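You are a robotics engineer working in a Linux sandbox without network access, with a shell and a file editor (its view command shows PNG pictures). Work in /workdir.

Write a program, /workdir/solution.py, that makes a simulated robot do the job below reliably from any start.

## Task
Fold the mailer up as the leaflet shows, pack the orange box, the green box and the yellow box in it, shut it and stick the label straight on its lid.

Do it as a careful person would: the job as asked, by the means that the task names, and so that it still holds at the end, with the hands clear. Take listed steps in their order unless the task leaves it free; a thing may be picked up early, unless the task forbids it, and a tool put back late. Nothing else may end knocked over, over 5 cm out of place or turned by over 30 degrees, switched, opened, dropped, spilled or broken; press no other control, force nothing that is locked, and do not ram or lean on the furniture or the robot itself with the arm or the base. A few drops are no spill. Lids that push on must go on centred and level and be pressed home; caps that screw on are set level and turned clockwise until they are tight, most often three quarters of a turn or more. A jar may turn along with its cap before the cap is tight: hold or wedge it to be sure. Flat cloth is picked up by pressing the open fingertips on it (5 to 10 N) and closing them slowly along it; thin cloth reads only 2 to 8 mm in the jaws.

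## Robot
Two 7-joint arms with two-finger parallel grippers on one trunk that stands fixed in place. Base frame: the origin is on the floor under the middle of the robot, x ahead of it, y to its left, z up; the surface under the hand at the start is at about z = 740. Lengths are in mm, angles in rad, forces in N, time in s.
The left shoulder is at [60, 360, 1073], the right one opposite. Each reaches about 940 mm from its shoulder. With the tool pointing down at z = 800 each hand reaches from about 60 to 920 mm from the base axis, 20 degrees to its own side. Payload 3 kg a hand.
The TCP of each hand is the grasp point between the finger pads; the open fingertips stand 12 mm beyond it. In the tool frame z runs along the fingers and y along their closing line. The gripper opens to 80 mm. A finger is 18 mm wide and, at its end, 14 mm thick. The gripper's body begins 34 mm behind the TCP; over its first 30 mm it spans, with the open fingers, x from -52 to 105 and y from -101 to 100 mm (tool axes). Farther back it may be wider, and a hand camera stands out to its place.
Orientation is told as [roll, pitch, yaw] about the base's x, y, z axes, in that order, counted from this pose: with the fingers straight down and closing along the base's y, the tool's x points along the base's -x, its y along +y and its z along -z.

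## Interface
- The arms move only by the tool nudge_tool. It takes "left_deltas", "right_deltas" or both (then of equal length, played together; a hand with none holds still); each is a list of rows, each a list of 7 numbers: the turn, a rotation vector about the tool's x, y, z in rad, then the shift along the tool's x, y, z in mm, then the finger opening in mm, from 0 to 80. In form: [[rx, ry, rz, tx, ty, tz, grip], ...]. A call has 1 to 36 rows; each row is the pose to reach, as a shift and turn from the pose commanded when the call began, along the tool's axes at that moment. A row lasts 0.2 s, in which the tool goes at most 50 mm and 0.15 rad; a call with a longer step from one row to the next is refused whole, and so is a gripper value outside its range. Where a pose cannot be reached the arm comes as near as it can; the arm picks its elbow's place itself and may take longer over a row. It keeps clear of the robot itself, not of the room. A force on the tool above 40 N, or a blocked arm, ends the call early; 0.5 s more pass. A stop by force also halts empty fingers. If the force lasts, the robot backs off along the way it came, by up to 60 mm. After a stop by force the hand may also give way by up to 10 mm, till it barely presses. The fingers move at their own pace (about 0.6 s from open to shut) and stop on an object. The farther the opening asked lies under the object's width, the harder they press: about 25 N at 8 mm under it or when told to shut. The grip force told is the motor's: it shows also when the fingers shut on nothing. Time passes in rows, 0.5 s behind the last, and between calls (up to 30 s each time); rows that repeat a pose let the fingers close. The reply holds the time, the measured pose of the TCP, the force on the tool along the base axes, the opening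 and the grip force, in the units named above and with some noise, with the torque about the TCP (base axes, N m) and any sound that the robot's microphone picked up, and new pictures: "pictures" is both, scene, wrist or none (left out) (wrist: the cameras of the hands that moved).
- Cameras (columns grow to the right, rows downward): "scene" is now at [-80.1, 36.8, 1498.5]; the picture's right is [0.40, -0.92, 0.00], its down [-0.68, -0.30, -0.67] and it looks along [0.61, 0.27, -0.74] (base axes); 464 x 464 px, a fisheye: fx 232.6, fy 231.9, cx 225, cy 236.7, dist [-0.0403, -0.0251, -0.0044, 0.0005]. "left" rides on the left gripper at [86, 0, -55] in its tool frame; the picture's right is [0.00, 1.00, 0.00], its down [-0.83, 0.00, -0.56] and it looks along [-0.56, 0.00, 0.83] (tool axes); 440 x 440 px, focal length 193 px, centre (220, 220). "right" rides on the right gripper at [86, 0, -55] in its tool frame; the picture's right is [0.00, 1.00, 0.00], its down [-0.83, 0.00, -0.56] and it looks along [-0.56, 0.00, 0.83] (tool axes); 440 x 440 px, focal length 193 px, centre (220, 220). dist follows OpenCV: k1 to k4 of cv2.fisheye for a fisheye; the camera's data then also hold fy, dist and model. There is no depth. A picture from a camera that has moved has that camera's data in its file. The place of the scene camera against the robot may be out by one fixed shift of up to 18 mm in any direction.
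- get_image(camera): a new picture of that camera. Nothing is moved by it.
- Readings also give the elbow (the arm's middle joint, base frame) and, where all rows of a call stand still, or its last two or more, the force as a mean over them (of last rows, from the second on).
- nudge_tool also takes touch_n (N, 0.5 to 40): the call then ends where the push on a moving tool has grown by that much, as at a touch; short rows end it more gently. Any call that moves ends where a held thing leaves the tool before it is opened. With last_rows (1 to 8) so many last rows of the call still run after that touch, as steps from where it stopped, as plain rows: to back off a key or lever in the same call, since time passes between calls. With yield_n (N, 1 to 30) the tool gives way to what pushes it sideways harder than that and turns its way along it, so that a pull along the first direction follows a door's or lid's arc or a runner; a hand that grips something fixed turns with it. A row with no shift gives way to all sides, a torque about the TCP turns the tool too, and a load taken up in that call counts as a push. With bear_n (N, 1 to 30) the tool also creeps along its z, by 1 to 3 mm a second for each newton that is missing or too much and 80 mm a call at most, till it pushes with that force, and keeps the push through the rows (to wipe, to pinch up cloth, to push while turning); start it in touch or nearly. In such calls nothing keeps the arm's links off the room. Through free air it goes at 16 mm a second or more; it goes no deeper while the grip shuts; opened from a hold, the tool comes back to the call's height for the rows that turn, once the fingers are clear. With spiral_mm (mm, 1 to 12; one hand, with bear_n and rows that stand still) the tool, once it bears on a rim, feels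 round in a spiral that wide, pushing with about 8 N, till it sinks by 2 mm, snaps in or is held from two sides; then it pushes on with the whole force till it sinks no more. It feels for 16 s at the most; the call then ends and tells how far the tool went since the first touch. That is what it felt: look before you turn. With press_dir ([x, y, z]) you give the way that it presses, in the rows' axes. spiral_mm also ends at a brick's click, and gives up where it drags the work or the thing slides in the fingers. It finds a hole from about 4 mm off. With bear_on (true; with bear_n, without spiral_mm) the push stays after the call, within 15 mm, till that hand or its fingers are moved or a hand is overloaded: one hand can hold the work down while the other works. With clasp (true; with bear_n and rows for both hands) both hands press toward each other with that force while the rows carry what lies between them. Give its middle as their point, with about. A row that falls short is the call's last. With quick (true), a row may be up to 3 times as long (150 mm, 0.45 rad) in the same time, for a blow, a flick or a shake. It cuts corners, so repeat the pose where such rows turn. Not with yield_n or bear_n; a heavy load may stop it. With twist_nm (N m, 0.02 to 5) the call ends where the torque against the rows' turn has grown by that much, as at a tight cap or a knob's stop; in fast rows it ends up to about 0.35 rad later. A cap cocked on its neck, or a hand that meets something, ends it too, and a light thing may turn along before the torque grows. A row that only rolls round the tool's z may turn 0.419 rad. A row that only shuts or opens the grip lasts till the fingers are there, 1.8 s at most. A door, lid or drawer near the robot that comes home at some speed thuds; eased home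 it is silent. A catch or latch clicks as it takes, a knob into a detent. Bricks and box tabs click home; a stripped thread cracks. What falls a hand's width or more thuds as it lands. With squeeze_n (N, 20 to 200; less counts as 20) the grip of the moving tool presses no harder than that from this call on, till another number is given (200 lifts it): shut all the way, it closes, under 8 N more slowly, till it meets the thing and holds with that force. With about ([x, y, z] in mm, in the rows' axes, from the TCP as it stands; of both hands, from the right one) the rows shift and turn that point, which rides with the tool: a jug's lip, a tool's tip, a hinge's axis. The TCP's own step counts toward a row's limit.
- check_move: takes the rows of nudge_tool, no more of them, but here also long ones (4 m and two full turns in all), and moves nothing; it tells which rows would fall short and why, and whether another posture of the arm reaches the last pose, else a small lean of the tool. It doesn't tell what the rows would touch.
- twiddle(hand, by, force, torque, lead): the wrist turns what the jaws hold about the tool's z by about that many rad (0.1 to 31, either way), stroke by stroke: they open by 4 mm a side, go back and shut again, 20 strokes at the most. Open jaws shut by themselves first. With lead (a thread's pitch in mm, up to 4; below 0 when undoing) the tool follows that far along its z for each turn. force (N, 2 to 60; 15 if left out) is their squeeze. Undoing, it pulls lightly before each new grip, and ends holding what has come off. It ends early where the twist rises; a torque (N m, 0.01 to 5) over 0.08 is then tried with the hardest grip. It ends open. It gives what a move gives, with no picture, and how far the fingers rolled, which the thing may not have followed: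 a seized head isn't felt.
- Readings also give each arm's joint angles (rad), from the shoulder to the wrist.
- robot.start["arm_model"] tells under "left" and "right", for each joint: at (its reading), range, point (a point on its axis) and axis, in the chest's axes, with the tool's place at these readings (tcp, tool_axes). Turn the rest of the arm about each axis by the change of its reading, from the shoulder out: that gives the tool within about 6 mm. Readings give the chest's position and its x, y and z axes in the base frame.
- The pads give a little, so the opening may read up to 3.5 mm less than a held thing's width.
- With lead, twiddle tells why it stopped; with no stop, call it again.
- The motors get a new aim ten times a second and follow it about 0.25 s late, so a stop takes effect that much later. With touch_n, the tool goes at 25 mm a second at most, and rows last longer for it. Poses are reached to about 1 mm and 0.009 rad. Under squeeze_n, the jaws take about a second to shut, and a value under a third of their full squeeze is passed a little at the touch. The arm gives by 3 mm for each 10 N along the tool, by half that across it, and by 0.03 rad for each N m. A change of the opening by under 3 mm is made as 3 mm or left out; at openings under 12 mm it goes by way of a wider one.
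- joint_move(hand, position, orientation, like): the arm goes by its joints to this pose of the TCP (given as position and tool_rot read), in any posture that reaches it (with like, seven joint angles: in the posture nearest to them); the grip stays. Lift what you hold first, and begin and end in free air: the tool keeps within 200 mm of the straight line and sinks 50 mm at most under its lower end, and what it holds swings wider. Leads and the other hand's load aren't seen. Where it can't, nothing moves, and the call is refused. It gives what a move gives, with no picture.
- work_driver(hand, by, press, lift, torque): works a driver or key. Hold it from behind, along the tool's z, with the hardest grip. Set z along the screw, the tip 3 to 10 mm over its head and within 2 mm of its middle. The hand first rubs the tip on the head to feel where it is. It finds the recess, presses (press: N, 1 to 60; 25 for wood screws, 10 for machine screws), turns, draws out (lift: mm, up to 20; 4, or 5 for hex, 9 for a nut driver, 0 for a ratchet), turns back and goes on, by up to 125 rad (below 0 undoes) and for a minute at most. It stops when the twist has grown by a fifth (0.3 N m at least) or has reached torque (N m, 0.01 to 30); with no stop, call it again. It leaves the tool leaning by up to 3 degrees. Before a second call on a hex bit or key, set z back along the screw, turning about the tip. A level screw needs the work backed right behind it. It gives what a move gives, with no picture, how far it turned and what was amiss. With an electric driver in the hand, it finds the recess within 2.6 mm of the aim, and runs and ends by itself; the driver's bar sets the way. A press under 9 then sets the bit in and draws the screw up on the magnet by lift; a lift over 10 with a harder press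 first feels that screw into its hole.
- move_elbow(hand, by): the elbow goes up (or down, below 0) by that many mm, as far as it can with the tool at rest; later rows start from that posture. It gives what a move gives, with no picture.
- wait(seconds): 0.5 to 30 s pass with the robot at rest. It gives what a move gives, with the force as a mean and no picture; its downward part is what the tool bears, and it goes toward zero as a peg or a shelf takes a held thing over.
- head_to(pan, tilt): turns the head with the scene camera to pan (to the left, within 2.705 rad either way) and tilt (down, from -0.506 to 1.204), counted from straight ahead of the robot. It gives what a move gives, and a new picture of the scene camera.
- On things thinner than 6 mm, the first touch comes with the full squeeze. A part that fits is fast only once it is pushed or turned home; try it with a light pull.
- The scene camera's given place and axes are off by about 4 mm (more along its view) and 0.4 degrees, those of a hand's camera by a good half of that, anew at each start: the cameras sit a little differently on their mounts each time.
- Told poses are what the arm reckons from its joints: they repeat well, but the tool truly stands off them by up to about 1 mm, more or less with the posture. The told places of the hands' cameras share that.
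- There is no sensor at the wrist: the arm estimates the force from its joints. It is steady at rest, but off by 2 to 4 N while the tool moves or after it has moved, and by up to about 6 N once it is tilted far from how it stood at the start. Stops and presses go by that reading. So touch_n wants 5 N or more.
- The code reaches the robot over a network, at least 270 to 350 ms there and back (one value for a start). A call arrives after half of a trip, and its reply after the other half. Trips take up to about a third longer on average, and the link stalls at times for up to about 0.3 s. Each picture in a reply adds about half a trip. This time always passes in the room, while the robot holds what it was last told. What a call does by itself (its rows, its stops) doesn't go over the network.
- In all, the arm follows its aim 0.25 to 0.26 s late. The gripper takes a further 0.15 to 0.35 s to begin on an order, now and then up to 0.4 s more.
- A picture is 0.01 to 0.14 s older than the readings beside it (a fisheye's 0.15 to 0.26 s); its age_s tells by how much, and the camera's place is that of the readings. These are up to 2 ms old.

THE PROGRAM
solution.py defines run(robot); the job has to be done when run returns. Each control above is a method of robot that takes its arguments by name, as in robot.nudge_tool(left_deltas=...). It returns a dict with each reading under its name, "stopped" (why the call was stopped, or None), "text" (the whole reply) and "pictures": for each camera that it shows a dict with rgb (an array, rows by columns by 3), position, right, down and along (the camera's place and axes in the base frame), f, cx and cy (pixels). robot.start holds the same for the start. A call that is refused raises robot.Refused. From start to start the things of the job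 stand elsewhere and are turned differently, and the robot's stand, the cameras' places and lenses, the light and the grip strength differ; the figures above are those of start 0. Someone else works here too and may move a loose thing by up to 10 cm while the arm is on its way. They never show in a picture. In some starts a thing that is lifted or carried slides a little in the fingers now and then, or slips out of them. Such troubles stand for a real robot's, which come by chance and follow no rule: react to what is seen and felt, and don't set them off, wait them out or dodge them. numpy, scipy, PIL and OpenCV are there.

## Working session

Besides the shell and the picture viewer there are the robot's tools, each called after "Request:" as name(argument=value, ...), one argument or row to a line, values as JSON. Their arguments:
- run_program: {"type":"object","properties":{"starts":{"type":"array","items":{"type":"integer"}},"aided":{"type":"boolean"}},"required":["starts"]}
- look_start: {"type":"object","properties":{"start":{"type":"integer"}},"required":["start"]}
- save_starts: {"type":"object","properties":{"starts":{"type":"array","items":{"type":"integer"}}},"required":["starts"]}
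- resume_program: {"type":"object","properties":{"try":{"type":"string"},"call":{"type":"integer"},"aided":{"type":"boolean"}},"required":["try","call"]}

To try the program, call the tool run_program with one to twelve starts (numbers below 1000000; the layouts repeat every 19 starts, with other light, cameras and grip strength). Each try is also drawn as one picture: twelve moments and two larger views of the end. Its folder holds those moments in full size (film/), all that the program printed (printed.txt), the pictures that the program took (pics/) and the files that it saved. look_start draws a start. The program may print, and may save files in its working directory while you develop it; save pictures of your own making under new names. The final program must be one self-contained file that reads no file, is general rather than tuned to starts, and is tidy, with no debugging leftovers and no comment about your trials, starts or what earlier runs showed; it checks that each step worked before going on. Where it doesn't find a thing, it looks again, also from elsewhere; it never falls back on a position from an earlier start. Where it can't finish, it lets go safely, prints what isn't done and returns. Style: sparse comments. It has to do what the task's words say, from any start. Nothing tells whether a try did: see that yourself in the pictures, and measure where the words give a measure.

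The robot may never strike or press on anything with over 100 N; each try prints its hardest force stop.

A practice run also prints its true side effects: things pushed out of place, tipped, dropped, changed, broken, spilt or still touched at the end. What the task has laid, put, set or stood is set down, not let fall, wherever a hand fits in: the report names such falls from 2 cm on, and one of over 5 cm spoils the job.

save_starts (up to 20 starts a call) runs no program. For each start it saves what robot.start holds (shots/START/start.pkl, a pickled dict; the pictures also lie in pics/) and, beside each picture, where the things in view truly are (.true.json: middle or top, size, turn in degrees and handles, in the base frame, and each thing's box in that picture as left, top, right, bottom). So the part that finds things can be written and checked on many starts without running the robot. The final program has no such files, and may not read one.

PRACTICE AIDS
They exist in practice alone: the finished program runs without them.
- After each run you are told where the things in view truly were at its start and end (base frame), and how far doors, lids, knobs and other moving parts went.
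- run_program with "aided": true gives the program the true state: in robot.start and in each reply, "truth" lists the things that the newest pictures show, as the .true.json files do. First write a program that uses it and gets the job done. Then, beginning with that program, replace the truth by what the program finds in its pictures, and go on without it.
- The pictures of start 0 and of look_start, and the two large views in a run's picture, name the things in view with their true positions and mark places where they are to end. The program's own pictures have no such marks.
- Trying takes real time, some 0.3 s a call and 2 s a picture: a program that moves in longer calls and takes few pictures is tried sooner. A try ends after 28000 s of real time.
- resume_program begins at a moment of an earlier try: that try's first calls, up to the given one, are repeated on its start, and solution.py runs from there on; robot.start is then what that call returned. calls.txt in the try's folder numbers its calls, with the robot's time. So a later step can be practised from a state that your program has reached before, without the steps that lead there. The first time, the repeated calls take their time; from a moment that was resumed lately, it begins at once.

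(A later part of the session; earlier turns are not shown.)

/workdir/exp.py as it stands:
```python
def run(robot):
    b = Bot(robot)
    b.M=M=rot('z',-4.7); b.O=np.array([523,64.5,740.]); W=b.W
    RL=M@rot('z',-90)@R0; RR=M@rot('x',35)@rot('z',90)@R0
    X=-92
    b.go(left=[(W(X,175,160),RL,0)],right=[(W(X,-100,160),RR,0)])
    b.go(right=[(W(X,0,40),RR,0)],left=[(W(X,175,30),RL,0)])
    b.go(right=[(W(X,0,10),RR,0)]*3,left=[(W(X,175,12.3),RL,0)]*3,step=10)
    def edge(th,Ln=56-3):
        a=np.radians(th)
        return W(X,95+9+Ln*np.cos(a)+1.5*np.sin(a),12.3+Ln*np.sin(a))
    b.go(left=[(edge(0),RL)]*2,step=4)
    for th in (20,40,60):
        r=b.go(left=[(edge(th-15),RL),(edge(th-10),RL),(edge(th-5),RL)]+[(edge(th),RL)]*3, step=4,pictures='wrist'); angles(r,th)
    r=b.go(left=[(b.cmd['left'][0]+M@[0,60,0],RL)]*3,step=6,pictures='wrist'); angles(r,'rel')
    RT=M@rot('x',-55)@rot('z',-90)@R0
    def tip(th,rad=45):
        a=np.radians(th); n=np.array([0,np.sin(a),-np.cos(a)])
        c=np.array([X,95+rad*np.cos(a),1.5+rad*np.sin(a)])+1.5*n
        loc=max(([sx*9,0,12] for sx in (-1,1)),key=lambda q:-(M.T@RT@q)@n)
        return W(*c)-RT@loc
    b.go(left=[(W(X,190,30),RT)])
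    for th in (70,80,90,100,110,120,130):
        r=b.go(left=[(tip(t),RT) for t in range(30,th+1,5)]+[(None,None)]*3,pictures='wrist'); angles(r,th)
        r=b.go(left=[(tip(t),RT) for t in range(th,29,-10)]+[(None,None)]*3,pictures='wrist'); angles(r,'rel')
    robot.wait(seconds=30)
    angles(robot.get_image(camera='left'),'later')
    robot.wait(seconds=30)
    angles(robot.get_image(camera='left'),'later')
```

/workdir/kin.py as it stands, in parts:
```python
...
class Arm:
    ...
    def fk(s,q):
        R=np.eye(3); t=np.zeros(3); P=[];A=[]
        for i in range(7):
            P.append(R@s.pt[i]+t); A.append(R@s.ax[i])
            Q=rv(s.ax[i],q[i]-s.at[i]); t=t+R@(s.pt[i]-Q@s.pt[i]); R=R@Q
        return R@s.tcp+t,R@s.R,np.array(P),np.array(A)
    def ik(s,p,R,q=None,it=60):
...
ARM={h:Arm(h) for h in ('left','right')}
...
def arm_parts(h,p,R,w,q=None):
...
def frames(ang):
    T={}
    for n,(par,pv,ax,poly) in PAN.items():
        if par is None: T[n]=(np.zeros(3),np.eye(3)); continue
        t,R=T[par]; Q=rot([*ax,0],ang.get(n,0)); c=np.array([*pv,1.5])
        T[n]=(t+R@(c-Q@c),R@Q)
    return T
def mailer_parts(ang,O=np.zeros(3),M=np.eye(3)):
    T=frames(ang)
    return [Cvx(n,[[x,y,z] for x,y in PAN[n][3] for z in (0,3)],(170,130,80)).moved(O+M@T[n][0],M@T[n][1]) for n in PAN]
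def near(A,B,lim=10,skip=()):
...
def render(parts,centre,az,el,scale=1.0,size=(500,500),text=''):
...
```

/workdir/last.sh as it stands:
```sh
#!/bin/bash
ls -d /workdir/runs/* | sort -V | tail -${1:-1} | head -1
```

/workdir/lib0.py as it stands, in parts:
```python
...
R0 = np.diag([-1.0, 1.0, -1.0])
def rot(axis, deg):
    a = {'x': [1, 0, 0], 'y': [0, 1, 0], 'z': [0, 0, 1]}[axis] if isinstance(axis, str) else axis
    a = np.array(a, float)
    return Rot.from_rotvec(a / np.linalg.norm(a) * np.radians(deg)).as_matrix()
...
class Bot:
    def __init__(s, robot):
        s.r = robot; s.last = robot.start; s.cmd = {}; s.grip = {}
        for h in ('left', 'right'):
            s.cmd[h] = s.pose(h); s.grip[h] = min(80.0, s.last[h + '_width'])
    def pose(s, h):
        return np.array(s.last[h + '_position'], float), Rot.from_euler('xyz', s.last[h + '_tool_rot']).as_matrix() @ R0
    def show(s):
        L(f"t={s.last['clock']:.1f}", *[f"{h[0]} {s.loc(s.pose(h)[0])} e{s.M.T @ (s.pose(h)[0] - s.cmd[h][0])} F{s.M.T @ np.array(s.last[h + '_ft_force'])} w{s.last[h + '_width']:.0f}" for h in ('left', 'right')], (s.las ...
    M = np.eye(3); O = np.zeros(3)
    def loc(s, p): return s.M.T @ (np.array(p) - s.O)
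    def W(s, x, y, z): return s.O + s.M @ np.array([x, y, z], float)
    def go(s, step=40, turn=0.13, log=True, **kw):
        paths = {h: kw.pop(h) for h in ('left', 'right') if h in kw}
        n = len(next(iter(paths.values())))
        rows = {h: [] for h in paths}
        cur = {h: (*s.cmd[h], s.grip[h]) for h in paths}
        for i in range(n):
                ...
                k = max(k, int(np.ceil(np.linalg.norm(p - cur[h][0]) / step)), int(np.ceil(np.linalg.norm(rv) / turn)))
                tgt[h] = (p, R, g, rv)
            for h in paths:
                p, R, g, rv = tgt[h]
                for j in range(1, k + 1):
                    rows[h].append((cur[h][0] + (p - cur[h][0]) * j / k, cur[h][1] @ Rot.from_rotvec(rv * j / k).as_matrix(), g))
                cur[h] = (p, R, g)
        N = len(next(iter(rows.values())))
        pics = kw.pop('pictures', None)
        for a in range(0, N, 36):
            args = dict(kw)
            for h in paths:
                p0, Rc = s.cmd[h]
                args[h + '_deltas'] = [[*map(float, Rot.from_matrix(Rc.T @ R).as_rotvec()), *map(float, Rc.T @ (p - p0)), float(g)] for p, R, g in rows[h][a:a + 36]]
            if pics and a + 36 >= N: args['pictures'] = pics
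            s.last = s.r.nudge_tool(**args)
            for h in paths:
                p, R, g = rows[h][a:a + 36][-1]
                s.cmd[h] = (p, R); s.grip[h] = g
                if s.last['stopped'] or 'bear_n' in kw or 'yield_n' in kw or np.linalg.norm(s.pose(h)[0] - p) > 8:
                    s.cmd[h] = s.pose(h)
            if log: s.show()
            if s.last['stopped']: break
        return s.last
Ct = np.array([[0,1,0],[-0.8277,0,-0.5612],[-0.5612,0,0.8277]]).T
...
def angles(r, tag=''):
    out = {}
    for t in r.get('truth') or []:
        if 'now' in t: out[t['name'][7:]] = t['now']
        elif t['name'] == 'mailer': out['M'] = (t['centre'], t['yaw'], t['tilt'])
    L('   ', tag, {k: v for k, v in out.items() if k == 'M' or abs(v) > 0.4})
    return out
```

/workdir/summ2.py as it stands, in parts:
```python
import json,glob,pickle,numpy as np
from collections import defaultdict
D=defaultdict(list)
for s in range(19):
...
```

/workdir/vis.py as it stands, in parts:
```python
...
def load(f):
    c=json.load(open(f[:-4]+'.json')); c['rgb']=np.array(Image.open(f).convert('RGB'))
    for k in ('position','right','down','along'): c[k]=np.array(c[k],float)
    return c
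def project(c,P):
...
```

```bash
cd /workdir; cat $(./last.sh)/log.txt | cut -c1-260 | sed -E 's/ r \[[^]]*\] e\[[^]]*\]//'
```

```text
t=3.4 l [-91.5 175.  160.3] e[ 0.5 -0.   0.3] F[ 0.8 -0.6  0.8] w0 F[ 2.1  1.7 -0.7] w0  
t=5.3 l [-91.8 174.8  29.8] e[ 0.2 -0.2 -0.2] F[ 1.  -1.2  0.9] w0 F[ 1.8  0.1 -0.9] w0  
t=7.0 l [-92.  175.4  17.3] e[0. 0. 0.] F[-0.2 -0.2 -0.9] w0 F[ 2.5  0.6 -0.4] w7 stopped in row 4 (right hand): the force on the tool passed its limit  ['stops so far: 1, the hardest at 40 N']
t=9.3 l [-91.9 156.8  12.1] e[ 0.1 -0.2 -0.2] F[0.1 0.6 2.4] w0 F[ 1.5 -0.5  0.8] w0  ['stops so far: 1, the hardest at 40 N']
t=12.2 l [-92.1 154.8  30.4] e[-0.1  0.5 -0. ] F[ 1.  -0.   0.6] w0 F[ 1.2 -0.1  0.7] w0  ['stops so far: 1, the hardest at 40 N']
    20 {'M': ([523.0, 61.0, 742.0], -94.0, 0)}
t=15.4 l [-92.3 145.6  46.4] e[-0.3  0.1  0. ] F[ 2.1 -0.1 -0.2] w0 F[ 1.2 -0.2  0.8] w0  ['stops so far: 1, the hardest at 40 N']
    40 {'M': ([523.0, 61.0, 742.0], -94.0, 0)}
t=18.4 l [-92.2 131.7  57.8] e[-0.2 -0.1 -0.4] F[ 1.   1.3 -0.9] w0 F[ 1.3 -0.2  0.8] w0  ['stops so far: 1, the hardest at 40 N']
    60 {'M': ([523.0, 61.0, 741.0], -94.0, 0)}
t=21.9 l [-92.4 191.3  57.8] e[-0.4 -0.5 -0.4] F[ 1.1 -0.5  1.4] w0 F[ 1.2 -0.1  0.7] w0  ['stops so far: 1, the hardest at 40 N']
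    rel {'M': ([523.0, 61.0, 741.0], -94.0, 0)}
t=24.6 l [-91.7 189.4  34.5] e[0. 0. 0.] F[ 3.  -5.2  6. ] w0 F[ 0.8 -2.   6.5] w0 stopped in row 8 (left hand): the force on the tool passed its limit a ['stops so far: 2, the hardest at 40 N']
t=26.0 l [-90.4 186.2  35.6] e[0. 0. 0.] F[ 3.3 -0.4  0.1] w0 F[ 2.   0.7 -0.9] w0 stopped in row 2 (left hand): the force on the tool passed its limit a ['stops so far: 3, the hardest at 40 N']
    70 {'M': ([525.0, 63.0, 741.0], -94.0, 0)}
t=27.5 l [-90.8 164.4  40. ] e[0. 0. 0.] F[3.4 0.8 0.8] w0 F[2.  1.2 0.1] w0 stopped in row 3 (left hand): the force on the tool passed its limit a ['stops so far: 4, the hardest at 40 N']
    rel {'M': ([525.0, 64.0, 742.0], -95.0, 0)}
t=29.0 l [-91.1 161.7  37.7] e[0. 0. 0.] F[ 5.3 -0.2  2.9] w0 F[ 1.8 -1.3  1.8] w0 stopped in row 2 (left hand): the force on the tool passed its limit a ['stops so far: 5, the hardest at 41 N']
    80 {'M': ([526.0, 64.0, 742.0], -95.0, 0)}
t=30.4 l [-89.8 159.9  40.5] e[0. 0. 0.] F[4.  0.6 0.4] w0 F[ 2.  -0.9  1.2] w0 stopped in row 2 (left hand): the force on the tool passed its limit a ['stops so far: 6, the hardest at 41 N']
    rel {'M': ([526.0, 64.0, 742.0], -95.0, 0)}
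t=31.7 l [-90.6 158.7  38.4] e[0. 0. 0.] F[2.9 1.2 0.7] w0 F[2.5 1.9 0.5] w0 stopped in row 2 (left hand): the force on the tool passed its limit a ['stops so far: 7, the hardest at 41 N']
    90 {'M': ([526.0, 65.0, 741.0], -95.0, 0)}
t=33.3 l [-89.6 141.3  43.5] e[0. 0. 0.] F[3.  0.5 1.8] w0 F[2.6 1.8 0.7] w0 stopped in row 3 (left hand): the force on the tool passed its limit a ['stops so far: 8, the hardest at 41 N']
    rel {'M': ([527.0, 65.0, 741.0], -95.0, 0)}
t=34.7 l [-89.6 142.8  43.4] e[0. 0. 0.] F[3.5 0.2 1.1] w0 F[ 2.4  1.2 -0.1] w0 stopped in row 2 (left hand): the force on the tool passed its limit a ['stops so far: 9, the hardest at 52 N']
    100 {'M': ([527.0, 65.0, 742.0], -95.0, 0)}
t=36.2 l [-87.5 125.4  46.8] e[0. 0. 0.] F[ 3.9  0.8 -1.1] w0 F[1.9 0.1 1.2] w0 stopped in row 2 (left hand): the force on the tool passed its limit a ['stops so far: 10, the hardest at 67 N']
    rel {'M': ([527.0, 66.0, 741.0], -95.0, 0)}
t=37.7 l [-87.3 126.7  46.3] e[0. 0. 0.] F[ 5.1 -1.9 -0.5] w0 F[ 2.5  1.1 -0.7] w0 stopped in row 2 (left hand): the force on the tool passed its limit a ['stops so far: 11, the hardest at 67 N']
    110 {'M': ([528.0, 66.0, 742.0], -95.0, 0)}
t=39.1 l [-86.8 122.8  46.7] e[0. 0. 0.] F[ 3.1 -1.1 -1. ] w0 F[2.1 0.8 0.1] w0 stopped in row 2 (left hand): the force on the tool passed its limit a ['stops so far: 12, the hardest at 67 N']
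    rel {'M': ([528.0, 67.0, 742.0], -95.0, 0)}
t=40.6 l [-87.4 125.2  45.5] e[0. 0. 0.] F[ 2.7  0.  -1.5] w0 F[1.7 0.8 0.3] w0 stopped in row 2 (left hand): the force on the tool passed its limit a ['stops so far: 13, the hardest at 67 N']
    120 {'M': ([528.0, 67.0, 742.0], -95.0, 0)}
t=42.0 l [-87.5 121.2  45.8] e[0. 0. 0.] F[ 4.5 -0.3 -1.5] w0 F[2.1 0.7 0.2] w0 stopped in row 2 (left hand): the force on the tool passed its limit a ['stops so far: 14, the hardest at 67 N']
    rel {'M': ([528.0, 67.0, 742.0], -95.0, 0)}
t=43.5 l [-88.5 121.9  46.1] e[0. 0. 0.] F[ 3.  -1.5 -0.9] w0 F[ 1.8 -0.2 -0.8] w0 stopped in row 2 (left hand): the force on the tool passed its limit a ['stops so far: 15, the hardest at 67 N']
    130 {'M': ([529.0, 68.0, 742.0], -95.0, 0)}
t=45.0 l [-89.9 104.1  47.9] e[0. 0. 0.] F[ 3.7 -0.5 -1.2] w0 F[ 1.9  1.  -0.1] w0 stopped in row 3 (left hand): the force on the tool passed its limit a ['stops so far: 16, the hardest at 67 N']
    rel {'M': ([529.0, 68.0, 742.0], -95.0, 0)}
    later {'M': ([529.0, 68.0, 742.0], -95.0, 0)}
    later {'M': ([529.0, 68.0, 741.0], -95.0, 0)}
```

```bash
cd /workdir; cat > mock.py <<'E'
"""dry run of a program against the offline model"""
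import sys, importlib.util
from kin import *
from PIL import Image
class Mock:
    class Refused(Exception): pass
    is_mock=True
    def __init__(s,start=0,every=2):
        s.start=pickle.load(open(f'/workdir/shots/{start}/start.pkl','rb')); s.q={};s.P={};s.w={}
        for h in ARM:
            s.q[h]=np.array(s.start[h+'_joint angles']); s.w[h]=80
            s.P[h]=(np.array(s.start[h+'_position']),Rot.from_euler('xyz',s.start[h+'_tool_rot']).as_matrix()@R0)
        s.n=0; s.t=0; s.ang={}; s.O=None; s.M=np.eye(3); s.frames=[]; s.every=every; s.tag=''; s.extra=[]; s.check=True
    def reply(s):
        r={'stopped':None,'text':'','clock':s.t,'pictures':{},'truth':[]}
        for h in ARM:
            r[h+'_position']=list(s.P[h][0]); r[h+'_tool_rot']=list(Rot.from_matrix(s.P[h][1]@R0.T).as_euler('xyz')); r[h+'_width']=s.w[h]; r[h+'_ft_force']=[0,0,0]; r[h+'_joint angles']=list(s.q[h]); r[h+'_grip_force']=0
        return r
    def parts(s):
        A={h:arm_parts(h,*s.P[h],s.w[h],s.q[h]) for h in ARM}
        return A,(mailer_parts(s.ang,s.O,s.M) if s.O is not None else [])+s.extra
    def nudge_tool(s,left_deltas=None,right_deltas=None,**kw):
        D={h:d for h,d in (('left',left_deltas),('right',right_deltas)) if d is not None}; base=dict(s.P); s.n+=1
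        N=len(next(iter(D.values()))); worst={}; ik={h:(0,9,0) for h in D}
        for i in range(N):
            moved=False
            for h,d in D.items():
                p,R=base[h]; new=(p+R@np.array(d[i][3:6]),R@Rot.from_rotvec(d[i][:3]).as_matrix())
                moved|=np.abs(new[0]-s.P[h][0]).max()>0.01 or np.abs(new[1]-s.P[h][1]).max()>1e-4 or s.w[h]!=d[i][6]
                s.P[h]=new; s.w[h]=d[i][6]
                s.q[h],e,m=ARM[h].ik(*new,s.q[h],it=16); ik[h]=(max(ik[h][0],e),min(ik[h][1],m.min()),m.argmin()+1 if m.min()<ik[h][1] else ik[h][2])
            s.t+=0.2
            if not s.check or not moved or (i%s.every and i<N-1): continue
            A,Mp=s.parts(); F=[]
            for h in D:
                F+=[(d,h[0]+a,b) for d,a,b in near(A[h],Mp,6) if not a.startswith('fing') or d<-4]
                F+=[(round(c.V[:,2].min()-740,1),h[0]+c.name,'table') for c in A[h] if c.V[:,2].min()<748 and not c.name.startswith('fing')]
            F+=[(d,'l'+a,'r'+b) for d,a,b in near(A['left'],A['right'],25)]
            for d,a,b in F: worst[a,b]=min(worst.get((a,b),99),float(d))
        msg=[f'{a}/{b}:{d}' for (a,b),d in sorted(worst.items(),key=lambda t:t[1])][:7]+[f'IK {h} err{e:.0f} margin{m:.2f} j{j}' for h,(e,m,j) in ik.items() if e>1 or m<0.15]
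        if msg: print(s.n,s.tag,*msg)
        return s.reply()
    def snap(s,text=''):
        A,Mp=s.parts(); s.frames.append((A['left']+A['right']+Mp,f'{s.n} {text or s.tag}',s.O))
    def film(s,f='v/a.png',views=((200,25),),scale=0.9,size=(450,400),cols=4):
        ims=[render(P,O+[0,0,130],az,el,scale,size,t) for P,t,O in s.frames for az,el in views]
        if not ims: return
        while len(ims)%cols: ims.append(ims[0]*0+255)
        Image.fromarray(np.vstack([np.hstack(ims[i:i+cols]) for i in range(0,len(ims),cols)])).save(f)
    def wait(s,**k): return s.reply()
    get_image=head_to=wait
if __name__=='__main__':
    sp=importlib.util.spec_from_file_location('sol','solution.py'); m=importlib.util.module_from_spec(sp); sp.loader.exec_module(m)
    m.L=lambda *a:None
    r=Mock(); m.run(r); r.film()
E
python3 - <<'E'
s=open('lib0.py').read()
s=s.replace("            if s.last['stopped']: break\n","            if s.last['stopped'] and 'passed its limit' in s.last['stopped']: raise RuntimeError(s.last['stopped'])\n            if s.last['stopped']: break\n")
s=s.replace("    M = np.eye(3); O","""    def expect(s, snap=None, **ang):
        if getattr(s.r, 'is_mock', False):
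            s.r.O, s.r.M = s.O, s.M; s.r.ang.update(ang)
            if snap: s.r.snap(snap)
    M = np.eye(3); O""")
open('lib0.py','w').write(s)
s=open('exp.py').read()
s=s.replace("RL=M@rot('z',-90)@R0; RR=M@rot('x',35)@rot('z',90)@R0","RL=M@rot('z',90)@R0; RR=M@rot('x',35)@rot('z',-90)@R0; b.expect()")
s=s.replace("RT=M@rot('x',-55)@rot('z',-90)@R0","RT=M@rot('x',-50)@rot('z',90)@R0")
s=s.replace("""    b.go(right=[(W(X,0,40),RR,0)],left=[(W(X,175,30),RL,0)])
    b.go(right=[(W(X,0,10),RR,0)]*3,left=[(W(X,175,12.3),RL,0)]*3,step=10)""","""    b.go(right=[(W(X,-60,22),RR,0)],left=[(W(X,175,20),RL,0)])
    b.go(right=[(W(X,-60,9.5),RR,0)]*3,left=[(W(X,175,12.3),RL,0)]*3,step=1.5); b.expect('hold')""")
s=s.replace("angles(r,th)\n        r=b.go","angles(r,th); b.expect(str(th) if th>110 else None,lFE=th); b.expect(lFE=30)\n        r=b.go").replace("W(X,190,30)","W(X,185,34)")
open('exp.py','w').write(s)
E
cat lib0.py exp.py > solution.py; time python3 mock.py
```

```text
3  rfing+/F:-8.5 rfing-/F:-8.5
11  lfing+/lFE:-5.2 lfing-/lFE:-5.2
12  lfing+/lFE:-10.1 lfing-/lFE:-10.1
13  lfing+/lFE:-10.1 lfing-/lFE:-10.1
14  lfing+/lFE:-10.1 lfing-/lFE:-10.1
15  lfing+/lFE:-5.2 lfing-/lFE:-5.2
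16  lfing+/lFE:-10.1 lfing-/lFE:-10.1
17  lfing+/lFE:-10.1 lfing-/lFE:-10.1
18  lfing+/lFE:-10.1 lfing-/lFE:-10.1
19  lfing+/lFE:-5.2 lfing-/lFE:-5.2
20  lfing+/lFE:-10.1 lfing-/lFE:-10.1
21  lfing+/lFE:-10.1 lfing-/lFE:-10.1
22  lfing+/lFE:-10.1 lfing-/lFE:-10.1
23  lfing+/lFE:-5.2 lfing-/lFE:-5.2
real	0m6.523s
user	0m6.184s
sys	0m0.451s
```

Request:
run_program(
  starts=[0],
  aided=true,
)

```text
start 0: the program crashed; ended at 0 s after 0 calls; force stops 0; side effects: none; picture: runs/009_start0/film.png
truly, at the start (base frame, mm): mailer middle [523.0, 65.0, 741.0], turned -95.0 degrees; orange box middle [584.0, -273.0, 756.0], turned -84.0 degrees; mailer inside top [527.0, 64.0, 743.0], turned -95.0 degrees; green box middle [668.0, -269.0, 756.0], turned -91.0 degrees; yellow box middle [752.0, -264.0, 756.0], turned -85.0 degrees; label middle [661.0, 444.0, 815.0], turned -91.0 degrees; mailer left back ear middle [629.0, 179.0, 741.0], turned to 0.0 degrees (shut 90.0, open 0.0); mailer left outer wall middle [534.0, 199.0, 741.0], turned to 0.0 degrees (shut 90.0, open 0.0); mailer left wall top middle [537.0, 239.0, 741.0], turned to 0.0 degrees (shut 90.0, open 0.0); mailer left inner wall middle [540.0, 278.0, 741.0], turned to 0.0 degrees (shut 90.0, open 0.0); mailer left lid wing middle [726.0, 163.0, 741.0], turned to 0.0 degrees (shut 90.0, open 0.0); mailer right inner wall middle [506.0, -149.0, 741.0], turned to 0.0 degrees (shut 90.0, open 0.0); mailer back wall middle [621.0, 57.0, 741.0], turned to -0.0 degrees (shut 90.0, open 0.0); service kit board middle [669.0, -268.0, 744.0], turned -87.0 degrees; mailer left front ear middle [437.0, 195.0, 741.0], turned to -0.0 degrees (shut 90.0, open 0.0); mailer right wall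 top middle [509.0, -110.0, 741.0], turned to 0.0 degrees (shut 90.0, open 0.0)
truly, at the end (base frame, mm): mailer middle [523.0, 65.0, 741.0], turned -95.0 degrees; orange box middle [584.0, -273.0, 756.0], turned -84.0 degrees; mailer inside top [527.0, 64.0, 743.0], turned -95.0 degrees; green box middle [668.0, -269.0, 756.0], turned -91.0 degrees; yellow box middle [752.0, -264.0, 756.0], turned -85.0 degrees; label middle [661.0, 444.0, 815.0], turned -91.0 degrees; mailer left back ear middle [629.0, 179.0, 741.0], turned to 0.0 degrees (shut 90.0, open 0.0); mailer left outer wall middle [534.0, 199.0, 741.0], turned to 0.0 degrees (shut 90.0, open 0.0); mailer left wall top middle [537.0, 239.0, 741.0], turned to 0.0 degrees (shut 90.0, open 0.0); mailer left inner wall middle [540.0, 278.0, 741.0], turned to 0.0 degrees (shut 90.0, open 0.0); mailer left lid wing middle [726.0, 163.0, 741.0], turned to 0.0 degrees (shut 90.0, open 0.0); mailer right inner wall middle [506.0, -149.0, 741.0], turned to 0.0 degrees (shut 90.0, open 0.0); mailer back wall middle [621.0, 57.0, 741.0], turned to -0.0 degrees (shut 90.0, open 0.0); service kit board middle [669.0, -268.0, 744.0], turned -87.0 degrees; mailer left front ear middle [437.0, 195.0, 741.0], turned to -0.0 degrees (shut 90.0, open 0.0); mailer right wall top middle [509.0, -110.0, 741.0], turned to 0.0 degrees (shut 90.0, open 0.0)
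truly, parts that move: mailer left back ear turns from 90 (shut) to 0 (open) degrees: 0 at the start, 0 to 0 on the way, 0 at the end; mailer left outer wall turns from 90 (shut) to 0 (open) degrees: 0 at the start, 0 to 0 on the way, 0 at the end; mailer left wall top turns from 90 (shut) to 0 (open) degrees: 0 at the start, 0 to 0 on the way, 0 at the end; mailer left inner wall turns from 90 (shut) to 0 (open) degrees: 0 at the start, 0 to 0 on the way, 0 at the end; mailer left lid wing turns from 90 (shut) to 0 (open) degrees: 0 at the start, 0 to 0 on the way, 0 at the end; mailer right inner wall turns from 90 (shut) to 0 (open) degrees: 0 at the start, 0 to 0 on the way, 0 at the end; mailer back wall turns from 90 (shut) to 0 (open) degrees: -0 at the start, -0 to -0 on the way, -0 at the end; mailer left front ear turns from 90 (shut) to 0 (open) degrees: -0 at the start, -0 to -0 on the way, -0 at the end
Traceback (most recent call last):
  File "solution.py", line 85, in run
    RL=M@rot('z',90)@R0; RR=M@rot('x',35)@rot('z',-90)@R0; b.expect()
                                                           ~~~~~~~~^^
  File "solution.py", line 22, in expect
    s.r.O, s.r.M = s.O, s.M; s.r.ang.update(ang)
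                             ^^^^^^^^^^^^^^
AttributeError: 'function' object has no attribute 'update'
```

```bash
cd /workdir; cat $(./last.sh)/log.txt | cut -c1-260 | sed -E 's/ r \[[^]]*\] e\[[^]]*\]//'
```

```text
cat: /workdir/runs/009_start0/log.txt: No such file or directory
```

```bash
cd /workdir; sed -i "s/getattr(s.r, 'is_mock', False)/getattr(s.r, 'is_mock', False) is True/" lib0.py; cat lib0.py exp.py > solution.py
```

```text
(no output)
```

Request:
run_program(
  starts=[0],
  aided=true,
)

```text
start 0: the program ran to its end; ended at 147 s after 27 calls; force stops 0; side effects: sk box front is still touched; picture: runs/010_start0/film.png
truly, at the start (base frame, mm): mailer middle [523.0, 65.0, 741.0], turned -95.0 degrees; orange box middle [584.0, -273.0, 756.0], turned -84.0 degrees; mailer inside top [527.0, 64.0, 743.0], turned -95.0 degrees; green box middle [668.0, -269.0, 756.0], turned -91.0 degrees; yellow box middle [752.0, -264.0, 756.0], turned -85.0 degrees; label middle [661.0, 444.0, 815.0], turned -91.0 degrees; mailer left back ear middle [629.0, 179.0, 741.0], turned to 0.0 degrees (shut 90.0, open 0.0); mailer left outer wall middle [534.0, 199.0, 741.0], turned to 0.0 degrees (shut 90.0, open 0.0); mailer left wall top middle [537.0, 239.0, 741.0], turned to 0.0 degrees (shut 90.0, open 0.0); mailer left inner wall middle [540.0, 278.0, 741.0], turned to 0.0 degrees (shut 90.0, open 0.0); mailer left lid wing middle [726.0, 163.0, 741.0], turned to 0.0 degrees (shut 90.0, open 0.0); mailer right inner wall middle [506.0, -149.0, 741.0], turned to 0.0 degrees (shut 90.0, open 0.0); mailer back wall middle [621.0, 57.0, 741.0], turned to -0.0 degrees (shut 90.0, open 0.0); service kit board middle [669.0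, -268.0, 744.0], turned -87.0 degrees; mailer left front ear middle [437.0, 195.0, 741.0], turned to -0.0 degrees (shut 90.0, open 0.0); mailer right wall top middle [509.0, -110.0, 741.0], turned to 0.0 degrees (shut 90.0, open 0.0)
truly, at the end (base frame, mm): mailer middle [523.0, 65.0, 742.0], turned -94.0 degrees; orange box middle [584.0, -273.0, 756.0], turned -84.0 degrees; mailer inside top [527.0, 65.0, 743.0], turned -94.0 degrees; green box middle [668.0, -269.0, 756.0], turned -91.0 degrees; mailer left front ear middle [435.0, 176.0, 768.0], turned to 71.4 degrees (shut 90.0, open 0.0); mailer front wall middle [426.0, 72.0, 741.0], turned to 0.0 degrees (shut 90.0, open 0.0); mailer right front ear middle [418.0, -50.0, 742.0], turned to 0.1 degrees (shut 90.0, open 0.0); mailer left outer wall middle [534.0, 199.0, 742.0], turned to -0.0 degrees (shut 90.0, open 0.0); mailer left wall top middle [536.0, 239.0, 742.0], turned to -0.0 degrees (shut 90.0, open 0.0); mailer left inner wall middle [539.0, 278.0, 742.0], turned to -0.0 degrees (shut 90.0, open 0.0); mailer right outer wall middle [513.0, -70.0, 742.0], turned to 0.0 degrees (shut 90.0, open 0.0); mailer right inner wall middle [507.0, -149.0, 742.0], turned to -0.0 degrees (shut 90.0, open 0.0); mailer left back ear middle [629.0, 180.0, 742.0], turned to -0.0 degrees (shut 90.0, open 0.0); mailer right back ear middle [611.0, -65.0, 742.0], turned to 0.0 degrees (shut 90.0, open 0.0); mailer back wall middle [621.0, 57.0, 742.0], turned to -0.1 degrees (shut 90.0, open 0.0); mailer left lid wing middle [726.0, 164.0, 742.0], turned to -0.0 degrees (shut 90.0, open 0.0)
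truly, parts that move: mailer left back ear turns from 90 (shut) to 0 (open) degrees: 0 at the start, 0 to 0 on the way, -0 at the end; mailer left outer wall turns from 90 (shut) to 0 (open) degrees: 0 at the start, 0 to 0 on the way, -0 at the end; mailer left wall top turns from 90 (shut) to 0 (open) degrees: 0 at the start, 0 to 0 on the way, -0 at the end; mailer left inner wall turns from 90 (shut) to 0 (open) degrees: 0 at the start, 0 to 0 on the way, -0 at the end; mailer left lid wing turns from 90 (shut) to 0 (open) degrees: 0 at the start, 0 to 0 on the way, -0 at the end; mailer right inner wall turns from 90 (shut) to 0 (open) degrees: 0 at the start, 0 to 0 on the way, -0 at the end; mailer back wall turns from 90 (shut) to 0 (open) degrees: -0 at the start, -0.1 to -0 on the way, -0.1 at the end; mailer left front ear turns from 90 (shut) to 0 (open) degrees: -0 at the start, -0 to 129.5 on the way, 71.4 at the end
```

```bash
cd /workdir; cat $(./last.sh)/log.txt | cut -c1-260 | sed -E 's/ r \[[^]]*\] e\[[^]]*\]//'
```

```text
t=3.6 l [-92.2 175.1 160. ] e[-0.2  0.1  0. ] F[ 0.5 -2.   1. ] w0 F[ 2.1  0.5 -0.7] w0  
t=5.4 l [-92.1 175.3  19.8] e[-0.1  0.3 -0.2] F[ 1.7 -0.6  0.1] w0 F[ 2.   1.8 -1.7] w0  
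t=8.6 l [-92.8 175.   12.8] e[-0.8 -0.   0.5] F[ 0.1 -0.3  0.7] w0 F[-1.6 -1.9 20.9] w0  
t=10.6 l [-91.9 160.5  12.1] e[ 0.1  3.5 -0.2] F[-0.4 11.5  0.1] w0 F[-1.6 -2.7 21. ] w0  
t=13.6 l [-92.3 157.6  30.6] e[-0.3  3.2  0.2] F[0.3 7.8 0.4] w0 F[-1.5 -3.  21. ] w0  
    20 {'M': ([523.0, 64.0, 742.0], -94.0, 0), 'left front ear': 18.8}
t=16.7 l [-92.2 148.3  48.2] e[-0.2  2.8  1.8] F[ 0.  10.4  3.1] w0 F[-1.3 -3.  20.8] w0  
    40 {'M': ([523.0, 64.0, 742.0], -94.0, 0), 'left front ear': 38.7}
t=19.8 l [-92.1 133.3  61.7] e[-0.1  1.5  3.5] F[-0.7 10.5  8.2] w0 F[-1.1 -2.9 20.8] w0  
    60 {'M': ([523.0, 64.0, 742.0], -94.0, 0), 'left front ear': 58.8}
t=23.3 l [-92.1 191.8  57.8] e[-0.1 -0.  -0.4] F[ 1.8 -0.3  0.7] w0 F[-1.3 -2.7 20.9] w0  
    rel {'M': ([523.0, 64.0, 742.0], -94.0, 0), 'left front ear': 27.6}
t=26.7 l [-92.6 184.4  33.6] e[-0.6 -0.6 -0.4] F[ 4.7 -0.6 -0.7] w0 F[-1.3 -2.6 20.9] w0  
t=30.0 l [-92.4 126.5  43.3] e[-0.4 -0.3 -0.8] F[ 3.2  2.3 -1.4] w0 F[-1.1 -2.6 21. ] w0  
    70 {'M': ([523.0, 64.0, 742.0], -94.0, 0), 'left front ear': 68.9}
t=33.5 l [-91.4 149.3  23. ] e[ 0.6 -0.4 -0.5] F[ 2.3 -0.2 -1.2] w0 F[-1.2 -2.6 21.1] w0  
    rel {'M': ([523.0, 64.0, 742.0], -94.0, 0), 'left front ear': 34.5}
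t=37.3 l [-91.8 120.   46.5] e[0.2 0.7 0.1] F[ 2.9  2.  -2.2] w0 F[-0.9 -2.4 20.9] w0  
    80 {'M': ([523.0, 64.0, 742.0], -94.0, 0), 'left front ear': 78.1}
t=40.2 l [-92.1 149.3  23.5] e[-0.1 -0.4 -0. ] F[ 1.6 -1.3 -0.5] w0 F[-1.  -2.4 21. ] w0  
    rel {'M': ([523.0, 64.0, 742.0], -94.0, 0), 'left front ear': 40.1}
t=44.5 l [-91.8 111.9  47.3] e[ 0.2  0.4 -0. ] F[ 4.1  0.8 -1.2] w0 F[-0.8 -2.3 20.9] w0  
    90 {'M': ([523.0, 64.0, 742.0], -94.0, 0), 'left front ear': 88.6}
t=47.7 l [-91.5 149.5  24. ] e[ 0.5 -0.2  0.5] F[ 3.7 -1.1 -1. ] w0 F[-0.6 -2.2 20.9] w0  
    rel {'M': ([523.0, 64.0, 742.0], -94.0, 0), 'left front ear': 46.5}
t=52.4 l [-91.9 103.6  46.6] e[ 0.1 -0.  -0.3] F[ 3.2  1.  -0.8] w0 F[-0.6 -2.  20.9] w0  
    100 {'M': ([523.0, 64.0, 742.0], -94.0, 0), 'left front ear': 98.9}
t=55.6 l [-91.6 149.6  23.1] e[ 0.4 -0.1 -0.4] F[ 1.7 -1.2  0.5] w0 F[-0.4 -1.8 20.5] w0  
    rel {'M': ([523.0, 64.0, 742.0], -94.0, 0), 'left front ear': 52.5}
t=60.7 l [-92.2  96.1  45.5] e[-0.2  0.1  0.4] F[3.8 0.3 0.8] w0 F[-0.5 -2.  20.8] w0  
    110 {'M': ([523.0, 64.0, 742.0], -94.0, 0), 'left front ear': 108.6}
t=64.2 l [-91.6 149.9  23.5] e[ 0.4  0.2 -0. ] F[ 3.1 -1.6  2.1] w0 F[-0.6 -2.  20.8] w0  
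    rel {'M': ([523.0, 65.0, 742.0], -94.0, 0), 'left front ear': 58.7}
t=69.8 l [-91.6  89.2  41.7] e[ 0.4  0.4 -0.3] F[3.1 2.7 1.2] w0 F[-0.4 -1.8 20.8] w0  
    120 {'M': ([523.0, 65.0, 742.0], -94.0, 0), 'left front ear': 118.6}
t=73.5 l [-92.2 149.1  23.2] e[-0.2 -0.6 -0.3] F[ 2.9  0.3 -0.2] w0 F[-0.4 -1.7 20.8] w0  
    rel {'M': ([523.0, 65.0, 742.0], -94.0, 0), 'left front ear': 64.9}
t=79.4 l [-92.   70.5  51.5] e[ 0.  -0.1 -0. ] F[1.8 1.3 0. ] w0 F[-0.2 -1.4 20.6] w0  
    130 {'M': ([523.0, 65.0, 742.0], -94.0, 0), 'left front ear': 129.5}
t=83.3 l [-91.8 149.6  23.4] e[ 0.2 -0.1 -0.1] F[ 2.6  1.  -1. ] w0 F[-0.1 -1.4 20.6] w0  
    rel {'M': ([523.0, 65.0, 742.0], -94.0, 0), 'left front ear': 71.5}
    later {'M': ([523.0, 65.0, 742.0], -94.0, 0), 'left front ear': 71.4}
    later {'M': ([523.0, 65.0, 742.0], -94.0, 0), 'left front ear': 71.4}
```

```bash
cd /workdir; cat >> lib0.py <<'E'
def truth_frame(b):
    T = {t['name'][7:]: t for t in b.r.start['truth']}
    ref = {'left inner wall': (0, 214.2), 'right inner wall': (0, -214.2), 'left back ear': (96.5, 122.9), 'right back ear': (96.5, -122.9), 'left front ear': (-96.5, 122.9), 'right front ear': (-96.5, -122.9),
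           'left outer wall': (0, 135), 'right outer wall': (0, -135), 'left wall top': (0, 174.9), 'right wall top': (0, -174.9), 'lid': (194.4, 0), 'back wall': (98, 0), 'front wall': (-98, 0), '': (0, 0), 'left lid wing': (194.5, 114.6), 'right lid wing': (194.5, -114.6)}
    names = [t['name'] for t in b.r.start['truth']]
    K = [k for k in ref if ('mailer ' + k).strip() in names]
    A = np.array([complex(*ref[k]) for k in K]); B = np.array([complex(*[t for t in b.r.start['truth'] if t['name'] == ('mailer ' + k).strip()][0]['centre'][:2]) for k in K])
    z = np.sum((B - B.mean()) * np.conj(A - A.mean())); z /= abs(z); o = B.mean() - z * A.mean()
    b.M = rot('z', np.degrees(np.angle(z))); b.O = np.array([o.real, o.imag, 740.])
    return b.M
E
python3 - <<'E'
s=open('mock.py').read()
s=s.replace("        s.n=0;","""        import json
        s.start['truth']=list({t['name']:t for c in ('scene','left','right') for t in json.load(open(f'/workdir/shots/{start}/pics/000_{c}.true.json'))['things']}.values())
        s.n=0;""").replace("r=Mock();","r=Mock(int(sys.argv[1]) if len(sys.argv)>1 else 0);")
open('mock.py','w').write(s)
E
cat > exp.py <<'E'
def run(robot):
    b = Bot(robot)
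    M=truth_frame(b); W=b.W
    RL=M@rot('z',90)@R0; RR=M@rot('x',42)@rot('z',-90)@R0; b.expect()
    X=-92
    b.go(left=[(W(X,175,160),RL,0)],right=[(W(X,-100,160),RR,0)])
    b.go(right=[(W(X,-80,22),RR,0)],left=[(W(X,175,20),RL,0)])
    b.go(right=[(W(X,-80,10),RR,0)]*3,left=[(W(X,175,12.3),RL,0)]*3,step=1.5); b.expect('hold')
    def edge(th,Ln=56-3):
        a=np.radians(th)
        return W(X,95+9+Ln*np.cos(a)+1.5*np.sin(a),12.3+Ln*np.sin(a))
    b.go(left=[(edge(0),RL)]*2,step=4)
    r=b.go(left=[(edge(t),RL) for t in range(3,61,3)]+[(b.W(X,190,58),RL)],step=8,pictures='wrist'); angles(r,'rel')
    def tip(th,tilt,rad=45,side=1):
        RT=M@rot('x',-tilt)@rot('z',90)@R0
        a=np.radians(th); n=side*np.array([0,np.sin(a),-np.cos(a)])
        c=np.array([X,95+rad*np.cos(a),1.5+rad*np.sin(a)])+1.5*n
        loc=max(([sx*9,0,12] for sx in (-1,1)),key=lambda q:-(M.T@RT@q)@n)
        return W(*c)-RT@loc,RT
    T=lambda t:tip(t,np.interp(t,[90,150],[50,25]))
    b.go(left=[(W(X,185,34),T(30)[1])])
    def cyc(th,dwell=0,lo=30):
        r=b.go(left=[T(t) for t in range(lo,th+1,5)]+[(None,None)]*2,pictures='wrist'); angles(r,th); b.expect(lFE=th)
        for i in range(dwell): robot.wait(seconds=30)
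        r=b.go(left=[T(t) for t in range(th,lo-1,-10)]+[(None,None)]*2,pictures='wrist'); angles(r,f'rel dwell {dwell}')
    cyc(90); cyc(90); cyc(90); cyc(90,1); cyc(90,2)
    cyc(130); cyc(150); cyc(160); cyc(170)
    b.expect(lFE=95)
    b.go(left=[(W(X,170,110),RL),(W(X,50,110),RL),(W(X,60,57),RL)])
    for th in (80,60,40,20,5):
        r=b.go(left=[tip(t,0,48,-1) for t in range(110,th-1,-5)]+[(None,None)]*2,pictures='wrist'); angles(r,th)
        r=b.go(left=[tip(t,0,48,-1) for t in range(th,111,5)]+[(None,None)]*2,pictures='wrist'); angles(r,'rel')
E
cat lib0.py exp.py > solution.py; python3 mock.py 2 | grep -v "^[0-9]*  lfing+/lFE:[-0-9.]* lfing-/lFE:[-0-9.]*$"
```

```text
3  rfing+/F:-6.4 rfing-/F:-6.4 rblock/rFE:5.7
21  lfing+/lFE:-8.8 lfing-/lFE:-8.8 lcam/rcam:23.7
23  lfing+/lFE:-7.8 lfing-/lFE:-7.8 lcam/rcam:20.3
25  lcam/rcam:-6.8 lcam/rstalk:6.9 lstalk/rcam:9.1 lstalk/rstalk:22.4
26  lfing+/lFE:-8.4 lfing-/lFE:-8.4 lcam/rcam:1.5 lcam/rstalk:15.1 lstalk/rcam:17.4
27  lfing+/lFE:-5.2 lfing-/lFE:-5.2 lcam/rcam:1.5 lcam/rstalk:15.1 lstalk/rcam:17.4
28  lfing+/lFE:-8.4 lfing-/lFE:-8.4 lcam/rcam:9.8 lcam/rstalk:23.4
29  lfing+/lFE:-8.4 lfing-/lFE:-8.4 lcam/rcam:1.5 lcam/rstalk:15.1 lstalk/rcam:17.4
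30  lfing+/lFE:-8.4 lfing-/lFE:-8.4 lcam/rcam:9.8 lcam/rstalk:23.4
31  lfing+/lFE:-8.4 lfing-/lFE:-8.4 lcam/rcam:1.5 lcam/rstalk:15.1 lstalk/rcam:17.4
32  lfing+/lFE:-8.4 lfing-/lFE:-8.4 lcam/rcam:9.8 lcam/rstalk:23.4
33  lfing+/lFE:-8.4 lfing-/lFE:-8.4 lcam/rcam:1.5 lcam/rstalk:15.1 lstalk/rcam:17.4
34  lfing+/lFE:-8.4 lfing-/lFE:-8.4 lcam/rcam:9.8 lcam/rstalk:23.4
35  lfing+/lFE:-8.0 lfing-/lFE:-8.0 lcam/rcam:5.6 lcam/rstalk:19.2 lstalk/rcam:21.5
```

```bash
cd /workdir; sed -i "s/RR=M@rot('x',42)@rot('z',-90)@R0/RR=M@rot('x',20)@rot('z',90)@R0/; s/W(X,-80,10)/W(X,-80,9)/" exp.py; cat lib0.py exp.py > solution.py; python3 mock.py 2 | grep -v "^[0-9]*  lfing+/lFE:[-0-9.]* lfing-/lFE:[-0-9.]*$"
```

```text
2  lfore2/rfore2:24.8
3  rfing+/F:-8.4 rfing-/F:-8.4 lfore2/rfore2:23.8
4  lfore2/rfore2:14.7 lfore2/rwrist:19.1
5  lfore2/rfore2:0.9 lfore2/rwrist:6.5
17  lfing+/lFE:-15.5 lfing-/lFE:-15.5 lfore2/rfore2:15.6
19  lfing+/lFE:-15.5 lfing-/lFE:-15.5 lfore2/rfore2:-7.2 lfore2/rwrist:7.8
20  lfore2/rfore2:16.9
21  lfore2/rfore2:-20.3 lfore2/rwrist:-10.4 lfing+/lFE:-8.8 lfing-/lFE:-8.8
22  lfore2/rfore2:5.0
23  lfore2/rfore2:-21.9 lfore2/rwrist:-15.6 lfing+/lFE:-7.8 lfing-/lFE:-7.8
24  lfore2/rfore2:-6.2 lfore2/rwrist:6.9
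25  lfore2/rwrist:-43.9 lfore2/rfore2:-35.9 lwrist/rfore2:-12.6 ll6/rfore2:-10.4 ll7/rfore2:-5.5 lgrip7/rfore2:-4.9 lcam/rwrist:0.7
26  lfore2/rwrist:-39.7 lfore2/rfore2:-26.5 lfing+/lFE:-8.4 lfing-/lFE:-8.4 lwrist/rfore2:1.3 ll6/rfore2:5.7 ll7/rfore2:21.8
27  lfore2/rwrist:-39.7 lfore2/rfore2:-26.2 lfing+/lFE:-5.2 lfing-/lFE:-5.2 lwrist/rfore2:1.3 ll6/rfore2:5.7 ll7/rfore2:21.8
28  lfore2/rwrist:-34.6 lfore2/rfore2:-26.5 lfing+/lFE:-8.4 lfing-/lFE:-8.4 lwrist/rfore2:9.8 ll6/rfore2:12.8
29  lfore2/rwrist:-39.7 lfore2/rfore2:-26.4 lfing+/lFE:-8.4 lfing-/lFE:-8.4 lwrist/rfore2:1.3 ll6/rfore2:5.7 ll7/rfore2:21.8
30  lfore2/rwrist:-34.6 lfore2/rfore2:-26.5 lfing+/lFE:-8.4 lfing-/lFE:-8.4 lwrist/rfore2:9.8 ll6/rfore2:12.8
31  lfore2/rwrist:-39.7 lfore2/rfore2:-26.3 lfing+/lFE:-8.4 lfing-/lFE:-8.4 lwrist/rfore2:1.3 ll6/rfore2:5.7 ll7/rfore2:21.8
32  lfore2/rwrist:-34.6 lfore2/rfore2:-26.5 lfing+/lFE:-8.4 lfing-/lFE:-8.4 lwrist/rfore2:9.8 ll6/rfore2:12.8
33  lfore2/rwrist:-39.7 lfore2/rfore2:-26.3 lfing+/lFE:-8.4 lfing-/lFE:-8.4 lwrist/rfore2:1.3 ll6/rfore2:5.7 ll7/rfore2:21.8
34  lfore2/rwrist:-34.6 lfore2/rfore2:-26.5 lfing+/lFE:-8.4 lfing-/lFE:-8.4 lwrist/rfore2:9.8 ll6/rfore2:12.8
35  lfore2/rwrist:-37.0 lfore2/rfore2:-27.4 lfing+/lFE:-8.0 lfing-/lFE:-8.0 lwrist/rfore2:5.5 ll6/rfore2:9.2 ll7/rfore2:23.8
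```

```bash
cd /workdir; sed -i "s/RR=M@rot('x',20)@rot('z',90)@R0/RR=M@rot('x',42)@rot('z',-90)@R0/; s/W(X,-80,9)/W(X,-80,10)/" exp.py
python3 - <<'E'
s=open('exp.py').read()
s=s.replace("    def tip(","    b.go(right=[(W(X,-80,30),RR),(W(X,-135,22),RR)]); b.go(right=[(W(X,-135,10),RR,0)]*2,step=1.5)\n    def tip(")
open('exp.py','w').write(s)
from kin import *
from vis import *
ims=[]
for st in (0,3):
    S=pickle.load(open(f'shots/{st}/start.pkl','rb')); c=S['pictures']['scene']; im=cv2.resize(c['rgb'],None,fx=2,fy=2,interpolation=cv2.INTER_CUBIC)
    for h in ARM:
        q=np.array(S[h+'_joint angles']); p,R,_,_=ARM[h].fk(q)
        for pt in arm_parts(h,p,R,80,q):
            cv2.polylines(im,[cv2.convexHull((project(c,pt.V)*2).astype(np.int32))],True,(255,0,0),1)
    ims.append(im[50:600])
Image.fromarray(np.hstack(ims)).save('v/a.png')
E
cat lib0.py exp.py > solution.py; python3 mock.py 2 | grep -v "^[0-9]*  lfing+/lFE:[-0-9.]* lfing-/lFE:[-0-9.]*$"
```

```text
3  rfing+/F:-6.4 rfing-/F:-6.4 rblock/rFE:5.7
7  rfing+/rFE:-6.4 rfing-/rFE:-6.4
```

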